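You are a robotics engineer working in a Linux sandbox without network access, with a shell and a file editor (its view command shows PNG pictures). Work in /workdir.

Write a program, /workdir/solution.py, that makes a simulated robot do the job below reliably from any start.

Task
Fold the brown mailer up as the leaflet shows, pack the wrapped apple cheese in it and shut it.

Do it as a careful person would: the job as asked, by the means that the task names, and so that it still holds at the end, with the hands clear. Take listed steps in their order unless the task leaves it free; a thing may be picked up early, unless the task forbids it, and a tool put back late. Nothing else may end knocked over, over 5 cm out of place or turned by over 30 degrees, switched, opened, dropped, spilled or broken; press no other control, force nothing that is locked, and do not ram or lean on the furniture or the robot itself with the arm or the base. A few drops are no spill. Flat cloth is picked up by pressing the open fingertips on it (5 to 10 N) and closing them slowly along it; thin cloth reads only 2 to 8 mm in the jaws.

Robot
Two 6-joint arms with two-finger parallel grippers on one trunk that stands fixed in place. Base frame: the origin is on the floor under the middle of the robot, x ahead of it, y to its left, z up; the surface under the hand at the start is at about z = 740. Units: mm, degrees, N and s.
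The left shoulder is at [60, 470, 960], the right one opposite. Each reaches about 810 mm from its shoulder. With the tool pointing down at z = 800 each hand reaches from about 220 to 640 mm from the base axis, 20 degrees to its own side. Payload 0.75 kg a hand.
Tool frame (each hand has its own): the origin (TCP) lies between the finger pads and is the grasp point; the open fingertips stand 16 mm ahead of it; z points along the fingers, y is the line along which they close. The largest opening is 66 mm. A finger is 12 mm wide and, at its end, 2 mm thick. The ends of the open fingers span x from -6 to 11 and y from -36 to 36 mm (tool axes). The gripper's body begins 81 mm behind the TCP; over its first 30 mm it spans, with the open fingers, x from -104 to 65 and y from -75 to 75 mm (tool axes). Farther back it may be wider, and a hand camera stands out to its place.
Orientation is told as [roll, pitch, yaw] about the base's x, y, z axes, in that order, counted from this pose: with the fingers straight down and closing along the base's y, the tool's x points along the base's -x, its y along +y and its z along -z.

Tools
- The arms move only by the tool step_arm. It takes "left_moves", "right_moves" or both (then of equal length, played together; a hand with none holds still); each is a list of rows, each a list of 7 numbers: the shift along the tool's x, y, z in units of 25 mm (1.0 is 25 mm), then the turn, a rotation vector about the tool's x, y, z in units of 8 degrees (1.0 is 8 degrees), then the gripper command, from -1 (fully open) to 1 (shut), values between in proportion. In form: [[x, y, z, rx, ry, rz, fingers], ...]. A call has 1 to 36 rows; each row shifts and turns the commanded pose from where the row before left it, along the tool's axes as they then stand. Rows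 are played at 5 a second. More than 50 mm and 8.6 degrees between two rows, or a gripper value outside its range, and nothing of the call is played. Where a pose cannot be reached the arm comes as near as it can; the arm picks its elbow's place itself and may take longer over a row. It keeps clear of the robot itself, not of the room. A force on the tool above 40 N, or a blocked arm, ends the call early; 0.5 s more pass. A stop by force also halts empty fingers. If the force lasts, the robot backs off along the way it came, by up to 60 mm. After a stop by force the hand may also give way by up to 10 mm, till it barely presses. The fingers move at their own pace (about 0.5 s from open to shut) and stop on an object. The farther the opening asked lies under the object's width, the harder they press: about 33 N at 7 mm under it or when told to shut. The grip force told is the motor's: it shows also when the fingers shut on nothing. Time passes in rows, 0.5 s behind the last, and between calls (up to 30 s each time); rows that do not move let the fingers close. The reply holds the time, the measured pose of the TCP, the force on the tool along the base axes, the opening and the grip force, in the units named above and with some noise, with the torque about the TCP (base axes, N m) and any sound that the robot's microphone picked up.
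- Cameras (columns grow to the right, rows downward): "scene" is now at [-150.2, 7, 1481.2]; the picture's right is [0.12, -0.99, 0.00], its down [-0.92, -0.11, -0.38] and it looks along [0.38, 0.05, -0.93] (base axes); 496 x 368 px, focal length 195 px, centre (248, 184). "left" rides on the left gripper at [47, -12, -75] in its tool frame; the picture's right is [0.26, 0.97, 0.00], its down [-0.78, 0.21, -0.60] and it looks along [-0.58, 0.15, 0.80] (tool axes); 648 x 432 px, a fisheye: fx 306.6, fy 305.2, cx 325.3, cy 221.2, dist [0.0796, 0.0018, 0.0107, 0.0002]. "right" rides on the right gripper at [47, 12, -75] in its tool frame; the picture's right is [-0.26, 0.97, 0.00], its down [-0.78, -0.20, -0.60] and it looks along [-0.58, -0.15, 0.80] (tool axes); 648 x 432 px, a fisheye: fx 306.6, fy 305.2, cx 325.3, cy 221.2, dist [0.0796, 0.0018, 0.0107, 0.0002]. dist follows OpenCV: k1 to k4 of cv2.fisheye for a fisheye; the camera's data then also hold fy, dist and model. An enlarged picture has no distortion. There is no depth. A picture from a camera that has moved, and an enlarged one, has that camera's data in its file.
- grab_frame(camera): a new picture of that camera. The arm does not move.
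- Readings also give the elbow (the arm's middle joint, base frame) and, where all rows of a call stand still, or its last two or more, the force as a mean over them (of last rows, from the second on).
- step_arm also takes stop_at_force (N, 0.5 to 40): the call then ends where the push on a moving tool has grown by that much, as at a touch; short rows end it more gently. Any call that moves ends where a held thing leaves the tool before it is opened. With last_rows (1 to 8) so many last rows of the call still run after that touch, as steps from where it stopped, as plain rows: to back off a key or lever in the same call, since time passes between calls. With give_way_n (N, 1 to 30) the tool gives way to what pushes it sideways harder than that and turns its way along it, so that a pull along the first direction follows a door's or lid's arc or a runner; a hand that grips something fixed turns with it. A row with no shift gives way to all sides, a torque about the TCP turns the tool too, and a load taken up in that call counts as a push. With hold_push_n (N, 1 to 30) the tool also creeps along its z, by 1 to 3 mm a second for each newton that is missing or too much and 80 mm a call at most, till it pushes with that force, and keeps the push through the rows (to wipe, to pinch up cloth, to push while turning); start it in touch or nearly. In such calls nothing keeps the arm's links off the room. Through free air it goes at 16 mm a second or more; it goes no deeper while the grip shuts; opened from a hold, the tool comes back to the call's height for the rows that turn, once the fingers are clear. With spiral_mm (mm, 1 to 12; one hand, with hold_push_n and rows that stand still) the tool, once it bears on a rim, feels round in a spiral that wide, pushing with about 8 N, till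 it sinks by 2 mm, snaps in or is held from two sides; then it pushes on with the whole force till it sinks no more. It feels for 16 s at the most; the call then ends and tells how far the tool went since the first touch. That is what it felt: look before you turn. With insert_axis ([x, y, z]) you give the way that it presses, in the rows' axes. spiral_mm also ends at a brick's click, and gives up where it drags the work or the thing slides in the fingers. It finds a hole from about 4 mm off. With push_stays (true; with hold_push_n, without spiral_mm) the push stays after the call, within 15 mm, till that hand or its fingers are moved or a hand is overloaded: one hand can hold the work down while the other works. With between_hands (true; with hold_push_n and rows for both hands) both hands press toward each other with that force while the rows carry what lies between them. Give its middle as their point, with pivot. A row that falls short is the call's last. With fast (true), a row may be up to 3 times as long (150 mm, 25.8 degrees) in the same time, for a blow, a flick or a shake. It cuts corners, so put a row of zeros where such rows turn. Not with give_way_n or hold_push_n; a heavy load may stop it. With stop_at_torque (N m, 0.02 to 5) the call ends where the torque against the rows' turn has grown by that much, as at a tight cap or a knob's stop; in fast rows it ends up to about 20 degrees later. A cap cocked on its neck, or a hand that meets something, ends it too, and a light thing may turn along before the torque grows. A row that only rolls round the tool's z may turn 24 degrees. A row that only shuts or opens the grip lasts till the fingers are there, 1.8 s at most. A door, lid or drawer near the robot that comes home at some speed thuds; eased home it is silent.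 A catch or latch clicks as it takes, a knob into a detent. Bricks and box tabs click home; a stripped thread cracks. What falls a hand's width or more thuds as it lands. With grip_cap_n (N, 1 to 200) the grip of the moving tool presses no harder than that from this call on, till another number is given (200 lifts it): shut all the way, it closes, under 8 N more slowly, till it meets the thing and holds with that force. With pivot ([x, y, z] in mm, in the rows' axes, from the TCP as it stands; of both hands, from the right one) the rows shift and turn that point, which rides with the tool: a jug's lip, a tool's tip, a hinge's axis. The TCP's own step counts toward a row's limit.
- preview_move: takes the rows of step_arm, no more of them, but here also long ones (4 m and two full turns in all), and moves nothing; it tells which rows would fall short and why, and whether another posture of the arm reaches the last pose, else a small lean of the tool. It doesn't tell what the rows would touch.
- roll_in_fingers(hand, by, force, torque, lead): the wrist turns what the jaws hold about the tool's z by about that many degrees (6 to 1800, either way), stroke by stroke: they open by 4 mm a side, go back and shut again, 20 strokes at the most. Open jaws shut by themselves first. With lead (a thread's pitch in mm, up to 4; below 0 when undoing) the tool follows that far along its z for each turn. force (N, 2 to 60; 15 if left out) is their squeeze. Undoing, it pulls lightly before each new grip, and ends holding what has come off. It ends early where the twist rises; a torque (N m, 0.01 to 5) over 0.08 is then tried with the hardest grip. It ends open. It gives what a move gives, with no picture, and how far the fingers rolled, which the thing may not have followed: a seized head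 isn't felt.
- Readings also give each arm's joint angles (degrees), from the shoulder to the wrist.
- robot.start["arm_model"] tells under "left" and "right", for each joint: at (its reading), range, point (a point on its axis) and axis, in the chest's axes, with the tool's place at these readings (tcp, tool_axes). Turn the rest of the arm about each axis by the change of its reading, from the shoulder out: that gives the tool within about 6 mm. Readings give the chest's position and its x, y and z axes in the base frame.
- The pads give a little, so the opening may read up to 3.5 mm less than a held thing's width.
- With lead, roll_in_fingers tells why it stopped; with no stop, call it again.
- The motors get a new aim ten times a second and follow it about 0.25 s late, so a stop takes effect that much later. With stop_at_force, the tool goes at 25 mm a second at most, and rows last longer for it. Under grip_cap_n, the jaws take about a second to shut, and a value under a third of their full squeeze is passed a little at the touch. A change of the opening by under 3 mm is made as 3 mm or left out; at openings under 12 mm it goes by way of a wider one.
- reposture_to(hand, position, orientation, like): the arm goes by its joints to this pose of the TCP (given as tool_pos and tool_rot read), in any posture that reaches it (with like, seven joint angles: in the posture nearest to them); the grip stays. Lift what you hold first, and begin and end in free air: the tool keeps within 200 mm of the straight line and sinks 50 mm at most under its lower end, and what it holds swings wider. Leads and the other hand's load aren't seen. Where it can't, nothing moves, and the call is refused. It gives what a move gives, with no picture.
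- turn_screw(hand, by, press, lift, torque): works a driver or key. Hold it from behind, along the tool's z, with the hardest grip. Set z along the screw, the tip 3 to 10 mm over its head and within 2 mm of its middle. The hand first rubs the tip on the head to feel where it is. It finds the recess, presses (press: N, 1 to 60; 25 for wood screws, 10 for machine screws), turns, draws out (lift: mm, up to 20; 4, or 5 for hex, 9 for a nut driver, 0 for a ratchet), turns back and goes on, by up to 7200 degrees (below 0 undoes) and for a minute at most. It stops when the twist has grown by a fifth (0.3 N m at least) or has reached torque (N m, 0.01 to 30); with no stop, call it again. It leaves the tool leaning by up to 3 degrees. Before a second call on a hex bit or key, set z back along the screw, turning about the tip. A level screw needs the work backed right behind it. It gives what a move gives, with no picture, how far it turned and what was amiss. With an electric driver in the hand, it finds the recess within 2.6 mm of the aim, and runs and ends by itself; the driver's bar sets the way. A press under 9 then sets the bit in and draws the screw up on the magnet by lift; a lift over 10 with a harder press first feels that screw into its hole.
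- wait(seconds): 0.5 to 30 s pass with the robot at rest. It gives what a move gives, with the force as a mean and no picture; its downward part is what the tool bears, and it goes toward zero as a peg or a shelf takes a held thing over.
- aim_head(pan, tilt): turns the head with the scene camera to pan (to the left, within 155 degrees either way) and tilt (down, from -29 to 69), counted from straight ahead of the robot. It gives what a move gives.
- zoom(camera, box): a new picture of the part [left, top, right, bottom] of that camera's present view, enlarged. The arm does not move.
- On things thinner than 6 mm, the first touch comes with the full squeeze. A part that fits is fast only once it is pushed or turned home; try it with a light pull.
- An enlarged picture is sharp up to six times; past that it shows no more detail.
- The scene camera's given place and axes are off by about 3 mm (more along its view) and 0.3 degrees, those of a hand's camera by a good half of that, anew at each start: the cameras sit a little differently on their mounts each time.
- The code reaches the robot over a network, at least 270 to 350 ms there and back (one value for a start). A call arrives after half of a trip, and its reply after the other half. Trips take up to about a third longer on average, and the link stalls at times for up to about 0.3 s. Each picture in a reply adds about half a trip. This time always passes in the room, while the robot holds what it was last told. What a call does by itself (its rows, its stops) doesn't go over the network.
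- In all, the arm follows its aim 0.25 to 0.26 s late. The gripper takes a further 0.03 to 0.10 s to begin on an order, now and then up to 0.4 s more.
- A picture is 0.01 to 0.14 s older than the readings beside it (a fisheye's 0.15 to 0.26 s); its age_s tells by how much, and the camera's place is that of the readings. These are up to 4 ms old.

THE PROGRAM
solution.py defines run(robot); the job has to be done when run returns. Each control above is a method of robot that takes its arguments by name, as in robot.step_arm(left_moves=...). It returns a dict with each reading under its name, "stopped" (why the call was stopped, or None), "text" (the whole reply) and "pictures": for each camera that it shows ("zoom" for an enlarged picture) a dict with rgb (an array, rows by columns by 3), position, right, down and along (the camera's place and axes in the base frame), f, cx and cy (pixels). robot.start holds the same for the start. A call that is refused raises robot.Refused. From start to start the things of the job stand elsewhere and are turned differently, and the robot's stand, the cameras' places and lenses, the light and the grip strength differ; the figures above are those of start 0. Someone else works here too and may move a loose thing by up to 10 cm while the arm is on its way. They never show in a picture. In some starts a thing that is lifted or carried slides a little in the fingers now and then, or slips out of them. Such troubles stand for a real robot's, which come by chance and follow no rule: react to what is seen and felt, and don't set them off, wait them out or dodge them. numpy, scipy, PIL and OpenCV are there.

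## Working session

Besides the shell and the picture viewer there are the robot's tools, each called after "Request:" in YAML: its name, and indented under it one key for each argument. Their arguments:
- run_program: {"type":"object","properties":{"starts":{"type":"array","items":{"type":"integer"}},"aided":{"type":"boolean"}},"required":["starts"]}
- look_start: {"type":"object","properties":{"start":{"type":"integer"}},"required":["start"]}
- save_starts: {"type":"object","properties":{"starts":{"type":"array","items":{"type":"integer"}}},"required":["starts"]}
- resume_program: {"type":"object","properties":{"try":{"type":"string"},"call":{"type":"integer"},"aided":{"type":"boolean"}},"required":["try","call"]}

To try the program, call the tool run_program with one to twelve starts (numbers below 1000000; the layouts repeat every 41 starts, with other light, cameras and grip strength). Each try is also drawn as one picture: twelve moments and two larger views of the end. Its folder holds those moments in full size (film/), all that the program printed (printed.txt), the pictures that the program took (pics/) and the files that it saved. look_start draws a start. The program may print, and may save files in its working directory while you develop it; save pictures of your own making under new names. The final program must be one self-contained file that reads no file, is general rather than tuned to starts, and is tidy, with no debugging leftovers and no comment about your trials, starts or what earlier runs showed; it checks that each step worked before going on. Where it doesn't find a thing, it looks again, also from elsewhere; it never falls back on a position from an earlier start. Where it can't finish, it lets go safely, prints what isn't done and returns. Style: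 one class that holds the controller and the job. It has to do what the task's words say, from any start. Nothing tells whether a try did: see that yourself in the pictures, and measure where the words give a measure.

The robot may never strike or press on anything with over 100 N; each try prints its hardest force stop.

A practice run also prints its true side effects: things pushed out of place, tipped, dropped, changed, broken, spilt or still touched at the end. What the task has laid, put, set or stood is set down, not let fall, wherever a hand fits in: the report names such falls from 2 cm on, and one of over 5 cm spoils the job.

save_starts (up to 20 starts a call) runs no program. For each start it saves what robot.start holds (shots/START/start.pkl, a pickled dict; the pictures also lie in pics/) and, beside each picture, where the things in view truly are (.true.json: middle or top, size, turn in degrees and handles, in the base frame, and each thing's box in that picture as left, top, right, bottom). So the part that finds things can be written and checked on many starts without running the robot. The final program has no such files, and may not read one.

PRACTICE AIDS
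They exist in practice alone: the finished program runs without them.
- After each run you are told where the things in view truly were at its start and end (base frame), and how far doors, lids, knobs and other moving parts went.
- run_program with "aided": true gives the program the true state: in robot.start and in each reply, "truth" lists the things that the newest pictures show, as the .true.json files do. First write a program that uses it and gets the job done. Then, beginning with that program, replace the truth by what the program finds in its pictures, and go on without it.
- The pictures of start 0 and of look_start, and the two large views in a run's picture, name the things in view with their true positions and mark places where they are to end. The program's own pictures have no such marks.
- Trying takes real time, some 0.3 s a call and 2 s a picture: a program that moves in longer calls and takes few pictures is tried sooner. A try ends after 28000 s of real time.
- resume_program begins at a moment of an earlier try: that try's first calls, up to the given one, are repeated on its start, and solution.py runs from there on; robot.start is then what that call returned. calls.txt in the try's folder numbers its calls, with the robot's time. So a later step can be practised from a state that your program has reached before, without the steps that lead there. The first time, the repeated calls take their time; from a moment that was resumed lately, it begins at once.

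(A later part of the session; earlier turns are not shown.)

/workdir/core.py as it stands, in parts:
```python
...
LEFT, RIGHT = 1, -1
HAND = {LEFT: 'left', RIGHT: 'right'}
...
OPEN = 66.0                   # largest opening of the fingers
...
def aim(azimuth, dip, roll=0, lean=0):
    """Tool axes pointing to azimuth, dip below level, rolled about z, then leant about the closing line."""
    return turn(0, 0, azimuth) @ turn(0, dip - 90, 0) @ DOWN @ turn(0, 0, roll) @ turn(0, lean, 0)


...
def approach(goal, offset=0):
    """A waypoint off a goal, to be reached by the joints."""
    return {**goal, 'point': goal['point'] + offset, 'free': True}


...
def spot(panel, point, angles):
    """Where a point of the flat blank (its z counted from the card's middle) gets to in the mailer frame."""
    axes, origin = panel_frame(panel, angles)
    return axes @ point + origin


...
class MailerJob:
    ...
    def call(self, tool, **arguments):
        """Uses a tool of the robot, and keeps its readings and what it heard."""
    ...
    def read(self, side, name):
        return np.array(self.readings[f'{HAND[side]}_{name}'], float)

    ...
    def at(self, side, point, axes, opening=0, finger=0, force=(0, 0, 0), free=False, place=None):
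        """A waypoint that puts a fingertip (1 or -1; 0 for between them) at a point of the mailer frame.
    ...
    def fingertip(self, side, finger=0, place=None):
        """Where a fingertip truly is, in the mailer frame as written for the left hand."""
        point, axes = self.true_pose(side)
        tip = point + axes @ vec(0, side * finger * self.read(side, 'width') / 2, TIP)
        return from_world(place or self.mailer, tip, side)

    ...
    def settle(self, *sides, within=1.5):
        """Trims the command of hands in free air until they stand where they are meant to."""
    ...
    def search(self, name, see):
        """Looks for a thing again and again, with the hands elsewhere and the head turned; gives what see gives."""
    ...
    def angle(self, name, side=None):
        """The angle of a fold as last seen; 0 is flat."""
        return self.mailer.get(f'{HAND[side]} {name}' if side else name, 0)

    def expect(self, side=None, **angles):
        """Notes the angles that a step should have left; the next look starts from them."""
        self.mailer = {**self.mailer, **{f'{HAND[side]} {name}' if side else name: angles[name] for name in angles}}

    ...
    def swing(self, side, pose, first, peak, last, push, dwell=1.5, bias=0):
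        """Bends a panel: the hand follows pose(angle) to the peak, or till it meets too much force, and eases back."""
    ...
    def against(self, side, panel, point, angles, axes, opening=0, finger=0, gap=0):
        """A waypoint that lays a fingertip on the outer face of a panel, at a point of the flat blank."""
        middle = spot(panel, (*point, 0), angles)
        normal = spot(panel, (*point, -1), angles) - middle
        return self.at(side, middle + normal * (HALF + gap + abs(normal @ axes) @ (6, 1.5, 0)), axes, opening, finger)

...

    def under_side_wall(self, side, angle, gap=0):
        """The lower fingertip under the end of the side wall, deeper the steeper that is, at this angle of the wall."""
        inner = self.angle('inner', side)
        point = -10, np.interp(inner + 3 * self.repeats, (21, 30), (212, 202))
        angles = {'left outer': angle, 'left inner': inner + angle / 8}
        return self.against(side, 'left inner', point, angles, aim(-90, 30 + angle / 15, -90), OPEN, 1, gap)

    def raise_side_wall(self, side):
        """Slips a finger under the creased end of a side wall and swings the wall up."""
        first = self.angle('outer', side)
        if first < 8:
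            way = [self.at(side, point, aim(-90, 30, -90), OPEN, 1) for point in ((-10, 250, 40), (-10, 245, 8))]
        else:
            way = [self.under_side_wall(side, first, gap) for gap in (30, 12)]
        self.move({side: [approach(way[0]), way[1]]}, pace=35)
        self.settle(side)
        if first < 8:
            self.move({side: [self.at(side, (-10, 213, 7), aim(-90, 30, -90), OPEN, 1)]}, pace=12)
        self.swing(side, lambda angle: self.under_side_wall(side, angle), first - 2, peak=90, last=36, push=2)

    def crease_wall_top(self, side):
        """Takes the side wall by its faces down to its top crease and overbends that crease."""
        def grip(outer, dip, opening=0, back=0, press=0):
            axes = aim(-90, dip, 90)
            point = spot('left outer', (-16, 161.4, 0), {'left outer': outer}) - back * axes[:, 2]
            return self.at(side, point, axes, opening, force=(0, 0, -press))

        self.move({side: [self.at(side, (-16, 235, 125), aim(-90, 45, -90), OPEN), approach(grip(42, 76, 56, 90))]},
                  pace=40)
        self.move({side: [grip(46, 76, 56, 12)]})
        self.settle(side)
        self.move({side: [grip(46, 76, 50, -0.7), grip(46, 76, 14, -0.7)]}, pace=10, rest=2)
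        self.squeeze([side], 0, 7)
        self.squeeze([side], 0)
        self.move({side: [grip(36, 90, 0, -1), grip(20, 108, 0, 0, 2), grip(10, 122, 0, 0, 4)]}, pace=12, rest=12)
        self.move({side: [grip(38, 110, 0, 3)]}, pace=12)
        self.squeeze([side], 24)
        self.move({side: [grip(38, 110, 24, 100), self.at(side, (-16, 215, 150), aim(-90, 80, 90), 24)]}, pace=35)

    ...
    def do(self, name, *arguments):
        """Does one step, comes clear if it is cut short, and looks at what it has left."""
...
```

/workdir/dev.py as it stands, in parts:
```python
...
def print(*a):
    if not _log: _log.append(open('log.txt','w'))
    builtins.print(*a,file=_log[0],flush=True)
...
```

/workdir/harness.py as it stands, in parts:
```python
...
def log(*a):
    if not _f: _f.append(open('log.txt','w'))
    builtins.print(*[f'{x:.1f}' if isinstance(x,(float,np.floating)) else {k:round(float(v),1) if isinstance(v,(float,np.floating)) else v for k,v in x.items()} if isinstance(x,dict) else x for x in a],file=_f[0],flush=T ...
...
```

```bash
cd /workdir && cat runs/091*/log.txt | cut -c1-130
```

```text
resumed at call 362 741.4 741.4
[ -7.  245.8   5.8] [0, 1, 29] 0 [397.0, 3.0, 741.0]
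[ -7.1 214.2   5.3] [0, 1, 29] 0 [397.0, 3.0, 741.0]
[ -7.6 186.8  57.5] [15, 6, 44] 0 [397.0, 3.0, 741.0]
[ -6.9 148.7  93.3] [27, 12, 63] 0 [397.0, 3.0, 741.0]
[-12.6 122.4 101. ] [10, -1, 33] 0 [397.0, 3.0, 741.0]
[-11.7 109.6 104.1] [10, -1, 33] 0 [397.0, 3.0, 741.0]
[-11.7  96.7 105.1] [10, -1, 33] 0 [397.0, 3.0, 741.0]
[-12.   84.6 104.4] [10, -1, 33] 0 [397.0, 3.0, 741.0]
[-11.4  72.7 102.2] [10, -1, 33] 0 [397.0, 3.0, 741.0]
[-12.3 171.3  75.8] [10, -1, 33] 0 [397.0, 3.0, 741.0]
```

```bash
cd /workdir && python3 - <<'EOF'
s=open('core.py').read()
old=s[s.index("    def under_side_wall(self"):s.index("    def crease_wall_top")]
new='''    def raise_side_wall(self, side):
        """Slips a finger under the creased end of a side wall, close up to the crease, and swings the wall up."""
        def folds(outer):
            return {'left outer': outer, 'left inner': self.angle('inner', side) + outer / 8}

        def axes(outer):
            return aim(-90, 30 + outer / 15, -90)

        first, point = self.angle('outer', side), (-10, 186)
        under = np.maximum(spot('left inner', (*point, -9), folds(first)), (-np.inf, 0, 7))
        way = [self.at(side, under + (0, *off), axes(first), OPEN, 1) for off in ((62, 33), (57, 1), (0, 0))]
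        self.move({side: [approach(way[0]), way[1]]}, pace=35)
        self.settle(side)
        self.move({side: way[2:]}, pace=12)
        self.swing(side, lambda outer: self.against(side, 'left inner', point, folds(outer), axes(outer), OPEN, 1),
                   first, peak=84, last=36, push=2)

'''
s=s.replace(old,new)
open('core.py','w').write(s)
EOF
awk 'length>120' core.py; export OMP_NUM_THREADS=1; python3 dr.py 304 {} 400 2>&1 | grep -i "side_wall\|mailer is\|Not"
cat > solution.py <<'EOF'
import sys; sys.path.insert(0,'/workdir')
from harness import *
class X(Dev):
    def say(s,*a): pass
    def move(s,ways,*a,**k):
        super().move(ways,*a,**k)
        if sys._getframe(1).f_code.co_name in('swing','raise_side_wall'):
            side=list(ways)[0]
            s.call('zoom',camera='scene',box=[170,60,340,187]); t=s.truth
            log(s.fingertip(side,1),[round(t[HAND[side]+' '+k]['now']) for k in('outer wall','wall top','inner wall')],t['base']['tilt'],t['base']['centre'],s.read(side,'contact_force'))
@guard
def run(robot):
    d=X(robot,'089_start40'); d.until='pack_cheese'; d.do('fold_side_wall',RIGHT); d.do('fold_side_wall',LEFT)
EOF
```

```text
fold_side_wall (-1,) 293 rows q5min [46. 20.] |q4,q6|max [110. 151.] r.rail/right inner 1@220-258
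fold_side_wall (-1,) 75 rows q5min [49. 46.] |q4,q6|max [40. 59.] r.d405/tuck 4@8-66; r.d405/lid 4@12-64; r.d405/right wing 4@14-64
fold_side_wall (1,) 293 rows q5min [20. 46.] |q4,q6|max [110. 151.] l.d405/left wing 4@188-262; l.d405/lid 4@196-262; l.rail/left inner 1@220-258; l.d405/tuck 4@264-264
fold_side_wall (1,) 75 rows q5min [46. 49.] |q4,q6|max [40. 59.] l.d405/tuck 4@8-66; l.d405/lid 4@12-64; l.d405/left wing 4@14-64
The mailer is folded and shut, with the cheese in it.
```

Request:
resume_program:
  try: "089_start40"
  call: 362
  aided: true

```text
start 40: the program ran to its end; ended at 1018 s after 145 calls; force stops 0; side effects: none; picture: runs/092_start40/film.png
truly, at the start (base frame, mm): brown mailer middle [382.0, 159.0, 741.0], turned -86.0 degrees; wrapped apple cheese middle [418.0, -226.0, 756.0], turned -94.0 degrees; brown mailer inside top [386.0, 160.0, 743.0], turned -86.0 degrees; brown mailer left outer wall middle [374.0, 289.0, 741.0], turned to 0.0 degrees (shut 90.0, open 0.0); brown mailer left wall top middle [372.0, 324.0, 741.0], turned to 0.0 degrees (shut 90.0, open 0.0); brown mailer left back ear middle [466.0, 287.0, 741.0], turned to 0.0 degrees (shut 90.0, open 0.0); brown mailer left inner wall middle [369.0, 358.0, 741.0], turned to 0.0 degrees (shut 90.0, open 0.0); brown mailer left front ear middle [283.0, 276.0, 741.0], turned to -0.0 degrees (shut 90.0, open 0.0); brown mailer back wall middle [475.0, 165.0, 741.0], turned to -0.0 degrees (shut 90.0, open 0.0); brown mailer left lid wing middle [560.0, 281.0, 741.0], turned to 0.0 degrees (shut 90.0, open 0.0); brown mailer front wall middle [289.0, 154.0, 741.0], turned to 0.0 degrees (shut 90.0, open 0.0); brown mailer lid middle [566.0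, 171.0, 741.0], turned to 0.0 degrees (shut 90.0, open 0.0); brown mailer right front ear middle [298.0, 31.0, 741.0], turned to -0.0 degrees (shut 90.0, open 0.0); brown mailer right inner wall middle [394.0, -39.0, 741.0], turned to 0.0 degrees (shut 90.0, open 0.0); brown mailer right wall top middle [392.0, -5.0, 741.0], turned to 0.0 degrees (shut 90.0, open 0.0); brown mailer right outer wall middle [390.0, 30.0, 741.0], turned to 0.0 degrees (shut 90.0, open 0.0)
truly, at the end (base frame, mm): brown mailer middle [393.0, 7.0, 741.0], turned -91.0 degrees; wrapped apple cheese middle [590.0, -316.0, 756.0], turned -90.0 degrees; brown mailer inside top [397.0, 7.0, 743.0], turned -91.0 degrees; brown mailer right lid wing middle [457.0, -104.0, 865.0], turned to -0.0 degrees (shut 90.0, open 0.0); brown mailer left lid wing middle [459.0, 116.0, 865.0], turned to 0.1 degrees (shut 90.0, open 0.0); brown mailer right wall top middle [391.0, -88.0, 805.0], turned to 80.8 degrees (shut 90.0, open 0.0); brown mailer left wall top middle [394.0, 102.0, 805.0], turned to 80.5 degrees (shut 90.0, open 0.0); brown mailer right outer wall middle [391.0, -92.0, 773.0], turned to 89.6 degrees (shut 90.0, open 0.0); brown mailer left outer wall middle [394.0, 105.0, 773.0], turned to 89.6 degrees (shut 90.0, open 0.0); brown mailer right inner wall middle [391.0, -84.0, 775.0], turned to 98.4 degrees (shut 90.0, open 0.0); brown mailer left inner wall middle [394.0, 98.0, 775.0], turned to 98.7 degrees (shut 90.0, open 0.0); brown mailer right back ear middle [426.0, -89.0, 772.0], turned to 89.5 degrees (shut 90.0, open 0.0); brown mailer right front ear middle [357.0, -88.0, 772.0], turned to 89.5 degrees (shut 90.0, open 0.0); brown mailer left front ear middle [359.0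, 102.0, 772.0], turned to 89.5 degrees (shut 90.0, open 0.0); brown mailer left back ear middle [428.0, 102.0, 772.0], turned to 89.5 degrees (shut 90.0, open 0.0); brown mailer lid middle [458.0, 6.0, 864.0], turned to -1.5 degrees (shut 90.0, open 0.0)
truly, parts that move: brown mailer left outer wall turns from 90 (shut) to 0 (open) degrees: 0 at the start, 0 to 89.8 on the way, 89.6 at the end; brown mailer left wall top turns from 90 (shut) to 0 (open) degrees: 0 at the start, 0 to 96.9 on the way, 80.5 at the end; brown mailer left back ear turns from 90 (shut) to 0 (open) degrees: 0 at the start, 0 to 91.3 on the way, 89.5 at the end; brown mailer left inner wall turns from 90 (shut) to 0 (open) degrees: 0 at the start, 0 to 106.3 on the way, 98.7 at the end; brown mailer left front ear turns from 90 (shut) to 0 (open) degrees: -0 at the start, -0 to 89.6 on the way, 89.5 at the end; brown mailer back wall turns from 90 (shut) to 0 (open) degrees: -0 at the start, -0 to 88.6 on the way, 88.6 at the end; brown mailer left lid wing turns from 90 (shut) to 0 (open) degrees: 0 at the start, 0 to 0.2 on the way, 0.1 at the end; brown mailer front wall turns from 90 (shut) to 0 (open) degrees: 0 at the start, 0 to 88.9 on the way, 88.9 at the end
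```

```bash
cd /workdir && cat runs/092*/log.txt | sed 's/[LR]*[a-z]* ear: -*[0-9]*,*//g' | cut -c1-150
```

```text
resumed at call 362 741.4 741.4
>> fold_side_wall -1
[ -6.8 245.7   5.9] [0, 1, 29] 0 [397.0, 3.0, 741.0] [-4.5 -1.9  4. ]
[ -8.8 188.    7. ] [0, 1, 29] 0 [397.0, 3.0, 741.0] [-5.4 -3.5  3.7]
[ -9.7 174.4  41.3] [21, 5, 39] 0 [397.0, 3.0, 741.0] [-1.4 -2.1 -5.3]
[ -8.2 143.5  74.7] [51, 5, 39] 0 [397.0, 3.0, 741.0] [-0.8 -2.1 -5.3]
[ -8.2 133.4  80. ] [58, 5, 39] 0 [397.0, 3.0, 741.0] [-0.1 -2.2 -4.3]
[ -9.  124.2  84.3] [64, 5, 39] 0 [397.0, 3.0, 741.0] [-0.3 -2.  -5.6]
[ -9.  115.6  87.1] [70, 5, 39] 0 [397.0, 3.0, 741.0] [-3.  -2.6 -1.4]
[ -8.3 105.2  89.7] [76, 5, 41] 0 [397.0, 3.0, 741.0] [-4.5 -6.1  2.3]
[-8.4 95.4 88.5] [82, 6, 43] 0 [397.0, 3.0, 741.0] [-4.9 -4.8  3.6]
[-11.7 164.7  58.7] [43, 1, 31] 0 [397.0, 3.0, 741.0] [1.  2.1 2.4]
   ang 406 { Linner: 16,  back: 76, front: 85,  Rinner: 19, Rtop: 57, Router: 31, } [397.0, 2.0, 741.0] 0.0 0
   ! 416 stopped in row 1 (right hand): the held thing left the tool; the commanded pose is now the measured one
   ! 438 ['heard: click, click']
   ang 443 { Linner: 16,  back: 88, front: 88,  Rinner: 98, Rtop: 81, Router: 90, } [392.0, 5.0, 741.0] 0.0 0
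== fold_side_wall: call 446 t 898.4 393.0 10.1 -0.4
>> fold_side_wall 1
[ -9.1 243.4   8. ] [0, 0, 16] 0 [392.0, 5.0, 741.0] [-3.7  2.2  4.7]
[ -8.2 185.    7.6] [1, 1, 19] 0 [392.0, 5.0, 741.0] [-4.7  2.4  4. ]
[-10.2 175.7  42.5] [22, 4, 24] 0 [392.0, 5.0, 741.0] [-0.2  1.8 -6.4]
[ -8.  140.5  77.6] [53, 5, 27] 0 [392.0, 5.0, 741.0] [-1.1  1.7 -5. ]
[ -9.6 129.9  82.5] [61, 5, 27] 0 [392.0, 5.0, 741.0] [-1.3  2.2 -4.2]
[-10.5 120.8  86.4] [68, 5, 27] 0 [392.0, 5.0, 741.0] [-0.8  2.  -4.7]
[ -9.6 109.7  91.3] [74, 5, 27] 0 [392.0, 5.0, 741.0] [-5.5  4.8  2. ]
[-10.9 100.   89.9] [81, 5, 27] 0 [392.0, 5.0, 741.0] [-4.9  5.6  3.4]
[-10.8 168.2  54.3] [42, 1, 21] 0 [392.0, 5.0, 741.0] [ 1.9 -1.7  2.1]
   ang 487 {Louter: 29, Ltop: 54,  Linner: 18,  back: 88, front: 88,  Rinner: 98, Rtop: 81, Router: 90, } [392.0, 5.0, 741.0] 0.0 0
   ! 499 ['heard: click, click']
   ang 504 {Louter: 90, Ltop: 80,  Linner: 99,  back: 89, front: 89,  Rinner: 98, Rtop: 81, Router: 90, } [393.0, 7.0, 741.0] -1.0 0
== fold_side_wall: call 507 t 1017.5 393.6 11.8 -0.8
```

```bash
cd /workdir && sed -i 's/first, peak=84, last=36, push=2)/first, peak=86, last=36, push=2)/' core.py && cp core.py core_v6.py
cat > ls.py <<'EOF'
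import re,glob,sys
for r in sorted(glob.glob('runs/07[5-8]*_*')+glob.glob('runs/089*')+glob.glob('runs/09[3-9]*')+glob.glob('runs/1*')):
    try: txt=open(r+'/log.txt').read()
    except: continue
    out=[]
    for b in txt.split('>> ')[1:]:
        if not b.startswith('fold_side') or 'latch_side' not in b: continue
        pre=re.findall(r'ang \d+ (\{.*\})',b.split('roll_side_wall')[0])
        g=lambda k:(re.search(r'[{ ]'+k+r': (\d+)',pre[-1]) or [0,'?'])[1] if pre else '?'
        t=b[b.index('latch_side'):]
        out.append(f"b{g('back')}f{g('front')}:{t.count('squeeze 24')}r{' '.join(re.findall('heard: .*',b)).count('click')}c")
    if out: print(r[5:],*out,end=' | ')
EOF
python3 ls.py
```

```text
075_start13 b81f85:1r2c b88f88:2r2c | 075_start15 b79f86:2r2c b88f88:2r2c | 075_start16 b81f87:2r2c b88f88:2r2c | 075_start18 b80f87:2r2c b88f88:2r2c | 075_start19 b82f84:1r2c b88f88:2r2c | 075_start20 b80f85:2r2c b88f88:1r2c | 077_start23 b81f85:1r2c b88f88:1r2c | 077_start25 b81f87:2r2c b88f88:1r2c | 077_start26 b80f87:1r2c b88f88:2r2c | 077_start27 b80f87:1r2c b88f88:1r2c | 077_start28 b80f85:2r2c b88f88:2r2c | 077_start30 b81f84:2r2c b88f88:1r2c | 078_start31 b79f87:2r2c b88f88:1r2c | 078_start32 b80f87:2r2c b88f88:1r2c | 078_start33 b81f86:1r2c b88f88:2r2c | 078_start34 b80f86:2r2c b88f88:1r2c | 078_start35 b81f87:1r2c b88f88:2r2c | 078_start36 b82f86:1r2c b88f88:2r2c | 089_start37 b80f86:1r2c b88f88:2r2c | 089_start38 b79f87:2r2c b88f88:2r2c | 089_start40 b77f86:3r2c b88f88:1r2c | 089_start41 b81f86:1r2c b88f88:1r2c | 089_start43 b83f85:1r2c b88f88:1r2c | 089_start48 b79f86:3r2c b88f88:2r2c | 
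```

```bash
cd /workdir && wc -l core.py && grep -n "def " core.py | head -150
```

```text
1680 core.py
21:def vec(*values):
25:def turn(x, y, z):
30:def turn_of(matrix):
48:def mirror(side):
53:def to_world(place, point, side=LEFT):
58:def from_world(place, point, side=LEFT):
63:def distance(place, other):
67:def displaced(place, change):
72:def aim(azimuth, dip, roll=0, lean=0):
77:def arm_chain(side, joints):
91:def arm_joints(side, point, axes):
109:def servo_lead(side, joints, sense, force):
113:    def torque(at, load):
123:def lowest_corner(point, axes, opening):
130:def approach(goal, offset=0):
135:def row_between(start, end):
144:def cut_blank():
146:    def whole(half):
174:def trace_blank():
194:def stencil_cells(points):
211:def panel_frames(mailer):
220:def panel_frame(panel, angles):
226:def spot(panel, point, angles):
232:def first_hits(frames, eye, targets):
245:def panel_edges(frames, eye, depth=HALF):
256:def make_view(picture):
275:def shifted(view, about, change):
281:def project(view, points):
293:def sample(image, pixels):
302:def across(view, points, normals, tangents):
310:def find_rims(view, inside, pixels, outward, span):
320:def fit_edges(pixels_of, measure, spread, spans, start=None):
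341:def fit_camera(view, mailer, about, spread, span):
348:    def pixels_of(change):
351:    def measure(change, reach):
375:def make_judge(view):
385:    def judge(mailer, with_edges=True):
412:def recognise(views, before, free):
417:    def merit(option, with_edges):
424:    def improve(changes, with_edges=True):
431:    def improve_place(steps, with_edges):
456:def refine(view, mailer):
462:    def changed(change):
465:    def edges(change):
468:    def measure(change, reach):
484:def table_map(view, mask, height=0):
489:def match_shape(evidence, outlines, headings, allowed):
506:def match_blank(view):
517:def match_cheese(view, mailer, near=None):
529:def shows_cheese_inside(view, mailer):
536:def fit_cheese(view, cheese, span):
550:    def pixels_of(change):
553:    def measure(change, reach):
589:    def __init__(self, robot):
613:    def call(self, tool, **arguments):
624:    def read(self, side, name):
627:    def read_pose(self, side):
632:    def read_joints(self, side):
635:    def true_pose(self, side, joints=None, calibration=None):
642:    def joints_for(self, side, point, axes):
651:    def at(self, side, point, axes, opening=0, finger=0, force=(0, 0, 0), free=False, place=None):
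663:    def fingertip(self, side, finger=0, place=None):
669:    def plan(self, side, way, pace):
691:    def poses_for(self, side, joints, opening, force):
704:    def move(self, ways, pace=25, rest=0, **options):
711:    def play(self, plans, rest=0, carrying=False, **options):
740:    def resume_from_readings(self):
746:    def settle(self, *sides, within=1.5):
762:    def command_pose(self, side, point, axes):
769:    def reposture(self, side, point, axes):
777:    def zoom(self, point, size):
785:    def survey(self):
790:    def find_blank(self, level=False):
802:    def see_cheese(self):
814:    def guesses(self, reach):
823:    def see_mailer(self, free, other_views=(), reach=1):
839:    def search(self, name, see):
854:    def find_cheese(self):
857:    def loose_folds(self):
865:    def look(self):
880:    def hand_view(self, side):
888:    def camera_pose(self, side, joints, mount, calibration):
893:    def sight(self, side):
908:    def sighting_errors(self, side, calibration):
919:    def reaches(self, side, goal):
922:    def idle(self, side):
928:    def press(self, points, axes, force, opening=0, finger=0):
930:        def go(rise, push, pace=25):
948:    def squeeze(self, sides, opening, cap=200):
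952:    def lift(self, *sides, height=40, back=0):
961:    def get_ready(self):
976:    def choose_places(self):
991:    def sight_from_afar(self, side):
1004:    def grasp_cheese(self):
1032:    def holds_cheese(self):
1035:    def clear_cheese(self):
1051:    def sliding_axes(self, points):
1056:    def slide(self, points, axes, stations):
1073:    def place_blank(self):
1097:    def calibrate(self):
1114:    def angle(self, name, side=None):
1118:    def expect(self, side=None, **angles):
1122:    def stand_by(self, *sides):
1125:    def recover(self):
1142:    def hold(self, side, point, dip, opening, force=18):
1149:    def let_go(self, side):
1156:    def grip_flap(self, side, heel, outward, axes, finger, leeway):
1175:    def crease(self, side, fold, heel, outward, upright, leeway=5.2):
1177:        def tipped(by):
1180:        def tip_over(*angles):
1200:    def crease_inner_wall(self, side):
1203:    def crease_back_ear(self):
1206:    def crease_front_wall(self):
1209:    def raise_back_wall(self):
1211:        def grip(wall, ear, opening=0, back=0):
1215:        def under(*point):
1232:    def press_base_down(self):
1237:    def behind_lid(self, angle, inset=72):
1243:    def overbend_back_wall(self):
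1254:    def behind_front_wall(self, angle, gap=0):
1262:    def overbend_front_wall(self):
1276:    def shift_mailer(self):
1295:    def swing(self, side, pose, first, peak, last, push, dwell=1.5, bias=0):
1297:        def stroke(start, end):
1316:    def against(self, side, panel, point, angles, axes, opening=0, finger=0, gap=0):
1322:    def behind_ear(self, side, wall, angle, gap=0):
1331:    def fold_ear(self, side, wall):
1340:    def fold_ears(self, side):
1349:    def raise_side_wall(self, side):
1351:        def folds(outer):
1354:        def axes(outer):
1366:    def crease_wall_top(self, side):
1368:        def grip(outer, dip, opening=0, back=0, press=0):
1385:    def over_side_wall(self, side, outer, rolled, gap=0):
1398:    def astride(self, side, height, opening, press=0):
1402:    def roll_side_wall(self, side):
1404:        def roll(first, last):
1417:    def latch_side_wall(self, side, clicks):
1435:    def leave_inside(self, side):
1440:    def fold_side_wall(self, side):
1457:    def hold_inside(self, side, force=18, inset=32):
1465:    def pack_cheese(self):
1471:        def holding(x, y, height, axes):
1494:    def by_faces(self, side, panel, point, angles, axes, opening=0, back=0):
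1499:    def fold_wings(self):
1501:        def grip(side, lid, share, opening, back):
1506:        def both(lid, share, opening=0, back=0):
1523:    def crease_tuck(self):
1525:        def grip(lid, tuck, opening=0, back=0):
1540:    def over_lid(self, lid, tuck, gap=0, press=0):
```

```bash
cd /workdir && cat dev_solution.py && cat harness.py && cat ls.py && cat an.py
```

```text
import sys; sys.path.insert(0,'/workdir')
from harness import *
@guard
def run(robot): Dev(robot).run()
import sys,pickle,glob,builtins,traceback,time
import numpy as np, core
from core import *
np.set_printoptions(precision=1,suppress=True,linewidth=200)
_f=[]
def log(*a):
    if not _f: _f.append(open('log.txt','w'))
    builtins.print(*[f'{x:.1f}' if isinstance(x,(float,np.floating)) else {k:round(float(v),1) if isinstance(v,(float,np.floating)) else v for k,v in x.items()} if isinstance(x,dict) else x for x in a],file=_f[0],flush=True)
core.print=log
class Dev(MailerJob):
    def __init__(s,robot,run=None):
        s.n=0; s.truth={}; s.rec=[]
        if run is None: super().__init__(robot)
        else:
            snaps=[pickle.load(open(f,'rb')) for f in glob.glob(f'/workdir/runs/{run}/snap*.pkl')]
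            sn=min(snaps,key=lambda x:abs(x['readings']['time_s']-robot.start.get('time_s',x['readings']['time_s'])))
            s.__dict__.update(sn); s.robot=robot; s.rec=[]; s.until=None; log('resumed at call',s.n,s.readings['time_s'],robot.start.get('time_s'))
        s.note(robot.start)
    def note(s,r):
        for t in r.get('truth') or []: s.truth[t['name'].replace('brown mailer','').strip() or 'base']=t
    def call(s,tool,**a):
        s.n+=1; r=super().call(tool,**a); s.note(r)
        if tool=='zoom': s.last_zoom=r['pictures']['zoom']
        if tool in('step_arm','reposture_to'):
            extra=[l[:170] for l in r['text'].split('\n') if l.strip() and not l.startswith(('left_','right_','time_s','chest','head pan','truth')) and 'joints allow' not in l and 'stops so far' not in l]
            if r['stopped'] or extra: log('   !',s.n,r['stopped'] or extra)
        return r
    def snap(s,name):
        s.call('wait',seconds=0.5)
        d={k:v for k,v in s.__dict__.items() if k not in('robot','rec')}; d['readings']={k:v for k,v in s.readings.items() if k!='pictures'}
        pickle.dump(d,open(f'snap{s.n}.pkl','wb')); log(f'== {name}: call {s.n} t {s.readings["time_s"]}',*[s.mailer[k] for k in('x','y','heading')])
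    def sight(s,side):
        b=s.true_pose(side); ok=super().sight(side); a=s.true_pose(side)
        ok and len(s.sightings[side])>1 or log('sight',HAND[side],ok,a[0]-b[0],s.calibration[side]); return ok
    def say(s,side,finger=0,*more):
        m=s.true_pose(side,s.joints[side])[0]
        log(s.n,HAND[side][0],'tip',s.fingertip(side,finger),'err',s.true_pose(side)[0]-m,'F',s.read(side,'contact_force'),'w',s.read(side,'width'),*more)
    def shot(s,P=(20,0,40),size=420):
        v=s.zoom(to_world(s.mailer,vec(*P)),size); s.angles(); return v
    def angles(s):
        b=s.truth.get('base')
        if b: log('   ang',s.n,{k.replace(' wall','').replace('left ','L').replace('right ','R'):round(t['now']) for k,t in s.truth.items() if 'now' in t and abs(t['now'])>1.5 and 'switch' not in k}.__repr__().replace("'",''),b['centre'],b['yaw']+90,b['tilt'])
    def true_state(s):
        b=s.truth['base']; m={'x':b['centre'][0],'y':b['centre'][1],'heading':b['yaw']+90}
        for k,t in s.truth.items():
            if 'now' in t and 'switch' not in k: m[k.replace('wall top','top').replace(' wall','').replace('lid wing','wing').replace(' flap','')]=t['now']
        return m
    def move(s,ways,pace=25,*a,**k):
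        try: super().move(ways,pace,*a,**k)
        finally:
            if pace<20 or a or k:
                for side in ways: s.say(side,1,s.fingertip(side,-1),sys._getframe(1).f_code.co_name)
    def squeeze(s,sides,opening,cap=200):
        super().squeeze(sides,opening,cap)
        for side in sides: s.say(side,1,s.fingertip(side,-1),'squeeze',opening,s.read(side,'grip_force'))
    def press(s,points,*a,**k):
        r=super().press(points,*a,**k)
        for side in points: s.say(side,0,'pressed')
        return r
    def see_cheese(s):
        b=s.cheese; ok=super().see_cheese()
        if not ok or b is None or distance(b,s.cheese)>5: log('  seen cheese',ok,s.cheese)
        return ok
    def closeup(s,side,P,half=90):
        v=s.hand_view(side)[0]; c=np.clip(project(v,to_world(s.mailer,vec(*P))),(half,half*.67),(648-half,432-half*.67))
        s.call('zoom',camera=HAND[side],box=[int(x) for x in np.r_[c-(half,half*.67),c+(half,half*.67)]])
    def see_mailer(s,*a,**k):
        prev=s.mailer
        try: return super().see_mailer(*a,**k)
        finally:
            if 'base' in s.truth:
                s.angles(); m=s.true_state(); pickle.dump((s.last_zoom,s.scene_error,prev,m,a[0],list(a[1]) if len(a)>1 else []),open(f'look{s.n}.pkl','wb'))
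                if not hasattr(s,'bias'): s.bias={k:s.mailer[k]-m[k] for k in'xy'}
                m={**m,**{k:m[k]+s.bias[k] for k in'xy'}}
                bad={k:f'{m.get(k,0):.0f}>{v:.0f}' for k,v in s.mailer.items() if abs(v-m.get(k,0))>(3 if k in('x','y') else 1.5 if k=='heading' else 12 if 'wing' in k or 'ear' in k or 'top' in k or 'inner' in k else 6) and not('ear' in k and m.get(k.split()[0]+' outer',0)>84)}
                if bad: log('   MISREAD',s.n,bad)
            else: log('   saw',s.n,{k.replace('left ','L').replace('right ','R'):round(v) for k,v in s.mailer.items() if abs(v)>3}.__repr__().replace("'",''))
    def do(s,name,*a):
        log('>>',name,*a[:1])
        super().do(name,*a); s.snap(name)
        if s.until==name: raise SystemExit
    until=None; step=do
def guard(f):
    def run(robot):
        try: f(robot)
        except SystemExit: pass
        except Exception: log(traceback.format_exc()[-900:])
    return run
_refine=core.refine
def refine(v,m):
    r=_refine(v,m)
    if r[1]<0.7: log('  seen mailer',r[1]*100)
    return r
core.refine=refine
import re,glob,sys
for r in sorted(glob.glob('runs/07[5-8]*_*')+glob.glob('runs/089*')+glob.glob('runs/09[3-9]*')+glob.glob('runs/1*')):
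    try: txt=open(r+'/log.txt').read()
    except: continue
    out=[]
    for b in txt.split('>> ')[1:]:
        if not b.startswith('fold_side') or 'latch_side' not in b: continue
        pre=re.findall(r'ang \d+ (\{.*\})',b.split('roll_side_wall')[0])
        g=lambda k:(re.search(r'[{ ]'+k+r': (\d+)',pre[-1]) or [0,'?'])[1] if pre else '?'
        t=b[b.index('latch_side'):]
        out.append(f"b{g('back')}f{g('front')}:{t.count('squeeze 24')}r{' '.join(re.findall('heard: .*',b)).count('click')}c")
    if out: print(r[5:],*out,end=' | ')
"""anomalies per run: python3 an.py RUN"""
import sys,re,glob
from collections import Counter
for r in sorted(glob.glob(f'runs/{sys.argv[1]}_*')):
    txt=open(r+'/log.txt').read(); L=txt.split('>> '); pos=None; out=[]; n=Counter()
    for b in L[1:]:
        name=b.split('\n')[0]; m=re.search(r'== .*? call (\d+) t [\d.]+ (.*)',b); n[name]+=1
        if not m: out.append(name+' ENDS '+b[-200:].replace('\n',' ')); continue
        p=[float(x) for x in m[2].split()]; e=[]
        if n[name]>1: e.append('again')
        if name.startswith('crease') and 'tuck' not in name:
            w=re.findall(r' w ([\d.]+) .*(?:squeeze 0|tip_over)',b)
            if len(w)!=4 or float(w[-1])<52: e.append('w'+'/'.join(str(round(float(x))) for x in w))
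        if pos and not name.startswith(('shift','place','clear','calib','get')):
            d=[round(a-c) for a,c in zip(p,pos)]
            if max(map(abs,d))>7 or abs(d[2])>3: e.append(str(d).replace(' ',''))
        F=[(sum(float(v)**2 for v in x.split())**.5) for x in re.findall(r' F \[(.*?)\]',b)]
        if F and max(F)>35.5: e.append(f'F{max(F):.0f}')
        e+=['nocheese']*b.count('seen cheese False')
        e+=[x[:70] for x in re.findall(r'cut short: (.*)',b)]+[x.replace("'",'') for x in re.findall(r'MISREAD \d+ (.*)',b) if not re.fullmatch(r"{'right wing': '8.>9.'}",x)]+re.findall(r'seen mailer [\d.]+',b)[:3]
        e+=[x[:60] for x in re.findall(r'! \d+ (.*)',b) if 'click' not in x and 'held thing' not in x and 'passed its limit' not in x]
        if name.startswith('fold_side'):
            c=' '.join(re.findall('heard: .*',b)).count('click'); k=len(re.findall(r'tip.* w (?:2[2-5])\.\d \[',b))
            if c!=2: e.append(f'{c} clicks')
        if e and e!=['again'] or e and not name.startswith(('place','clear')): out.append(f"{name.replace('overbend_','o').replace('_wall','').replace('fold_','')}#{m[1]} "+' '.join(e))
        pos=p
    print(r[5:],'; '.join(out),'|',txt.strip().split('\n')[-1][:60])
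```

```bash
cd /workdir && sed -n 1,145p core.py
```

```text
"""Fold a roll-end mailer, pack the cheese in it and shut it, with two soft-jointed arms."""
import re
from collections import Counter
from contextlib import suppress

import cv2
import numpy as np
from scipy.optimize import least_squares
from scipy.spatial.distance import cdist
from scipy.spatial.transform import Rotation

LEFT, RIGHT = 1, -1
HAND = {LEFT: 'left', RIGHT: 'right'}
TABLE = 740.0                 # height of the table top
HALF = 1.4                    # half the card's thickness
TIP = 16.0                    # from the TCP to the fingertips
OPEN = 66.0                   # largest opening of the fingers
PLACE = ('x', 'y', 'heading')  # the keys that tell where a thing lies on the table


def vec(*values):
    return np.array(values, float)


def turn(x, y, z):
    """Rotation matrix of a rotation vector in degrees."""
    return cv2.Rodrigues(np.radians(vec(x, y, z)))[0]


def turn_of(matrix):
    """Rotation vector, in degrees, of a rotation matrix."""
    return Rotation.from_matrix(matrix).as_rotvec(degrees=True)


# ---------------------------------------------------------------- the arms

DOWN = np.diag([-1.0, 1.0, -1.0])
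JOINT_AXES = vec((0, 0, 1), (0, 1, 0), (0, 1, 0), (1, 0, 0), (0, 1, 0), (1, 0, 0))
JOINT_STEPS = vec((60, -470, 960), (0, 0, 0), (60, 0, 300), (300, 0, 0), (0, 0, 0), (0, 0, 0))
FLANGE = vec((0, 0, 1), (0, 1, 0), (-1, 0, 0))
WRIST_TO_TCP = 199.8
JOINT_LOW = vec(-170, -100, 8, -170, 4, -170)
JOINT_HIGH = vec(170, 68, 174, 170, 122, 170)
STIFFNESS = np.radians(vec(65, 230, 230, 60, 90, 15))            # N m per degree
CALIBRATION_SPREAD = vec(1, 1, 1, 3, 3, 4, 5, 5, 5, 2, 2, 2)     # joint zeros, shift of the arm, shift of its camera


def mirror(side):
    """Takes what is written for the left hand to the given hand."""
    return np.diag([1.0, side, 1.0])


def to_world(place, point, side=LEFT):
    """A point in the frame of a thing on the table, written for its left side, in the robot's frame."""
    return vec(place['x'], place['y'], TABLE) + point @ mirror(side) @ turn(0, 0, -place['heading'])


def from_world(place, point, side=LEFT):
    """The reverse of to_world."""
    return (point - vec(place['x'], place['y'], TABLE)) @ turn(0, 0, place['heading']) @ mirror(side)


def distance(place, other):
    return np.hypot(place['x'] - other['x'], place['y'] - other['y'])


def displaced(place, change):
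    """A thing on the table after a change of its x, y and heading."""
    return {**place, **{name: place[name] + step for name, step in zip(PLACE, change)}}


def aim(azimuth, dip, roll=0, lean=0):
    """Tool axes pointing to azimuth, dip below level, rolled about z, then leant about the closing line."""
    return turn(0, 0, azimuth) @ turn(0, dip - 90, 0) @ DOWN @ turn(0, 0, roll) @ turn(0, lean, 0)


def arm_chain(side, joints):
    """TCP, tool axes, and the origin and axis of each joint."""
    point, axes, origins, hinges = np.zeros(3), np.eye(3), [], []
    rotations = Rotation.from_rotvec(JOINT_AXES * (joints - vec(0, 0, 90, 0, 0, 0))[:, None], degrees=True)
    for step, axis, rotation in zip(JOINT_STEPS, JOINT_AXES, rotations.as_matrix()):
        point = point + axes @ step
        origins.append(point)
        hinges.append(axes @ axis)
        axes = axes @ rotation
    flip = mirror(-side)
    return (flip @ (point + axes[:, 0] * WRIST_TO_TCP), flip @ axes @ FLANGE @ flip,
            origins @ flip, -side * (hinges @ flip))


def arm_joints(side, point, axes):
    """Joint angles for a tool pose, or None where the arm does not reach it."""
    flip = mirror(-side)
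    axes = flip @ axes @ flip
    wrist = flip @ point - axes[:, 2] * WRIST_TO_TCP - JOINT_STEPS[0]
    upper, fore = np.linalg.norm(JOINT_STEPS[2]), JOINT_STEPS[3, 0]
    cosine = (wrist @ wrist - upper ** 2 - fore ** 2) / (2 * upper * fore)
    if abs(cosine) > 1:
        return None
    bend, crook = np.arccos(cosine), np.arctan2(JOINT_STEPS[2, 0], JOINT_STEPS[2, 2])
    lift = np.arctan2(np.hypot(*wrist[:2]), wrist[2]) - np.arctan2(fore * np.sin(bend), upper + fore * cosine)
    first = np.degrees([np.arctan2(wrist[1], wrist[0]), lift - crook, bend + crook])
    rest = (turn(0, 0, first[0]) @ turn(0, first[1] + first[2] - 90, 0)).T @ axes @ FLANGE.T
    joints = np.r_[first, np.degrees([np.arctan2(rest[1, 0], -rest[2, 0]), np.arccos(np.clip(rest[0, 0], -1, 1)),
                                      np.arctan2(rest[0, 1], rest[0, 2])])]
    return joints if (joints > JOINT_LOW).all() and (joints < JOINT_HIGH).all() else None


def servo_lead(side, joints, sense, force):
    """How far the joints' aim must lead them against sag, friction and a force exerted by the fingertips."""
    point, axes, origins, hinges = arm_chain(side, joints)

    def torque(at, load):
        return np.cross(hinges, at - origins) @ load / 1000

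    weight = (torque(origins[2], vec(0, 0, 9.8)) * (np.arange(6) < 2) + torque(origins[3], vec(0, 0, 2.9))
              + torque(point + axes @ vec(-10, 0, -110), vec(0, 0, 8.8)))
    friction = vec(0.3, 0.1 * abs(weight[1]), 0.62, 0.25, 0.3, 0.4)
    return (weight * vec(0, 0.15, 0.16, 0.4, 0.4, 0) + friction * sense
            + torque(point + axes[:, 2] * TIP, force) / STIFFNESS)


def lowest_corner(point, axes, opening):
    """Height over the table of the gripper's lowest corner: fingertip, knuckle, rail or camera."""
    corners = vec((6, opening / 2, TIP), (27, opening / 2 + 31, -56), (18, 75, -77))
    corners = np.r_[corners, corners * (-1, 1, 1), vec((-104, 22, -81), (65, 21, -68))]
    return (point + np.r_[corners, corners * (1, -1, 1)] @ axes.T)[:, 2].min() - TABLE


def approach(goal, offset=0):
    """A waypoint off a goal, to be reached by the joints."""
    return {**goal, 'point': goal['point'] + offset, 'free': True}


def row_between(start, end):
    """The row of step_arm that leads from one commanded pose and opening to the next."""
    shift, twist = (end[0] - start[0]) @ start[1], turn_of(start[1].T @ end[1])
    return [*(shift / 25).tolist(), *(twist / 8).tolist(), float(np.clip(1 - 2 * end[2] / OPEN, -1, 1))]


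# ---------------------------------------------------------------- the blank
# Mailer frame: origin under the middle of the base, x toward the lid, y to the left.

def cut_blank():
    """For each panel: its parent, a point and the axis of its crease, and its outline in the flat blank."""
```

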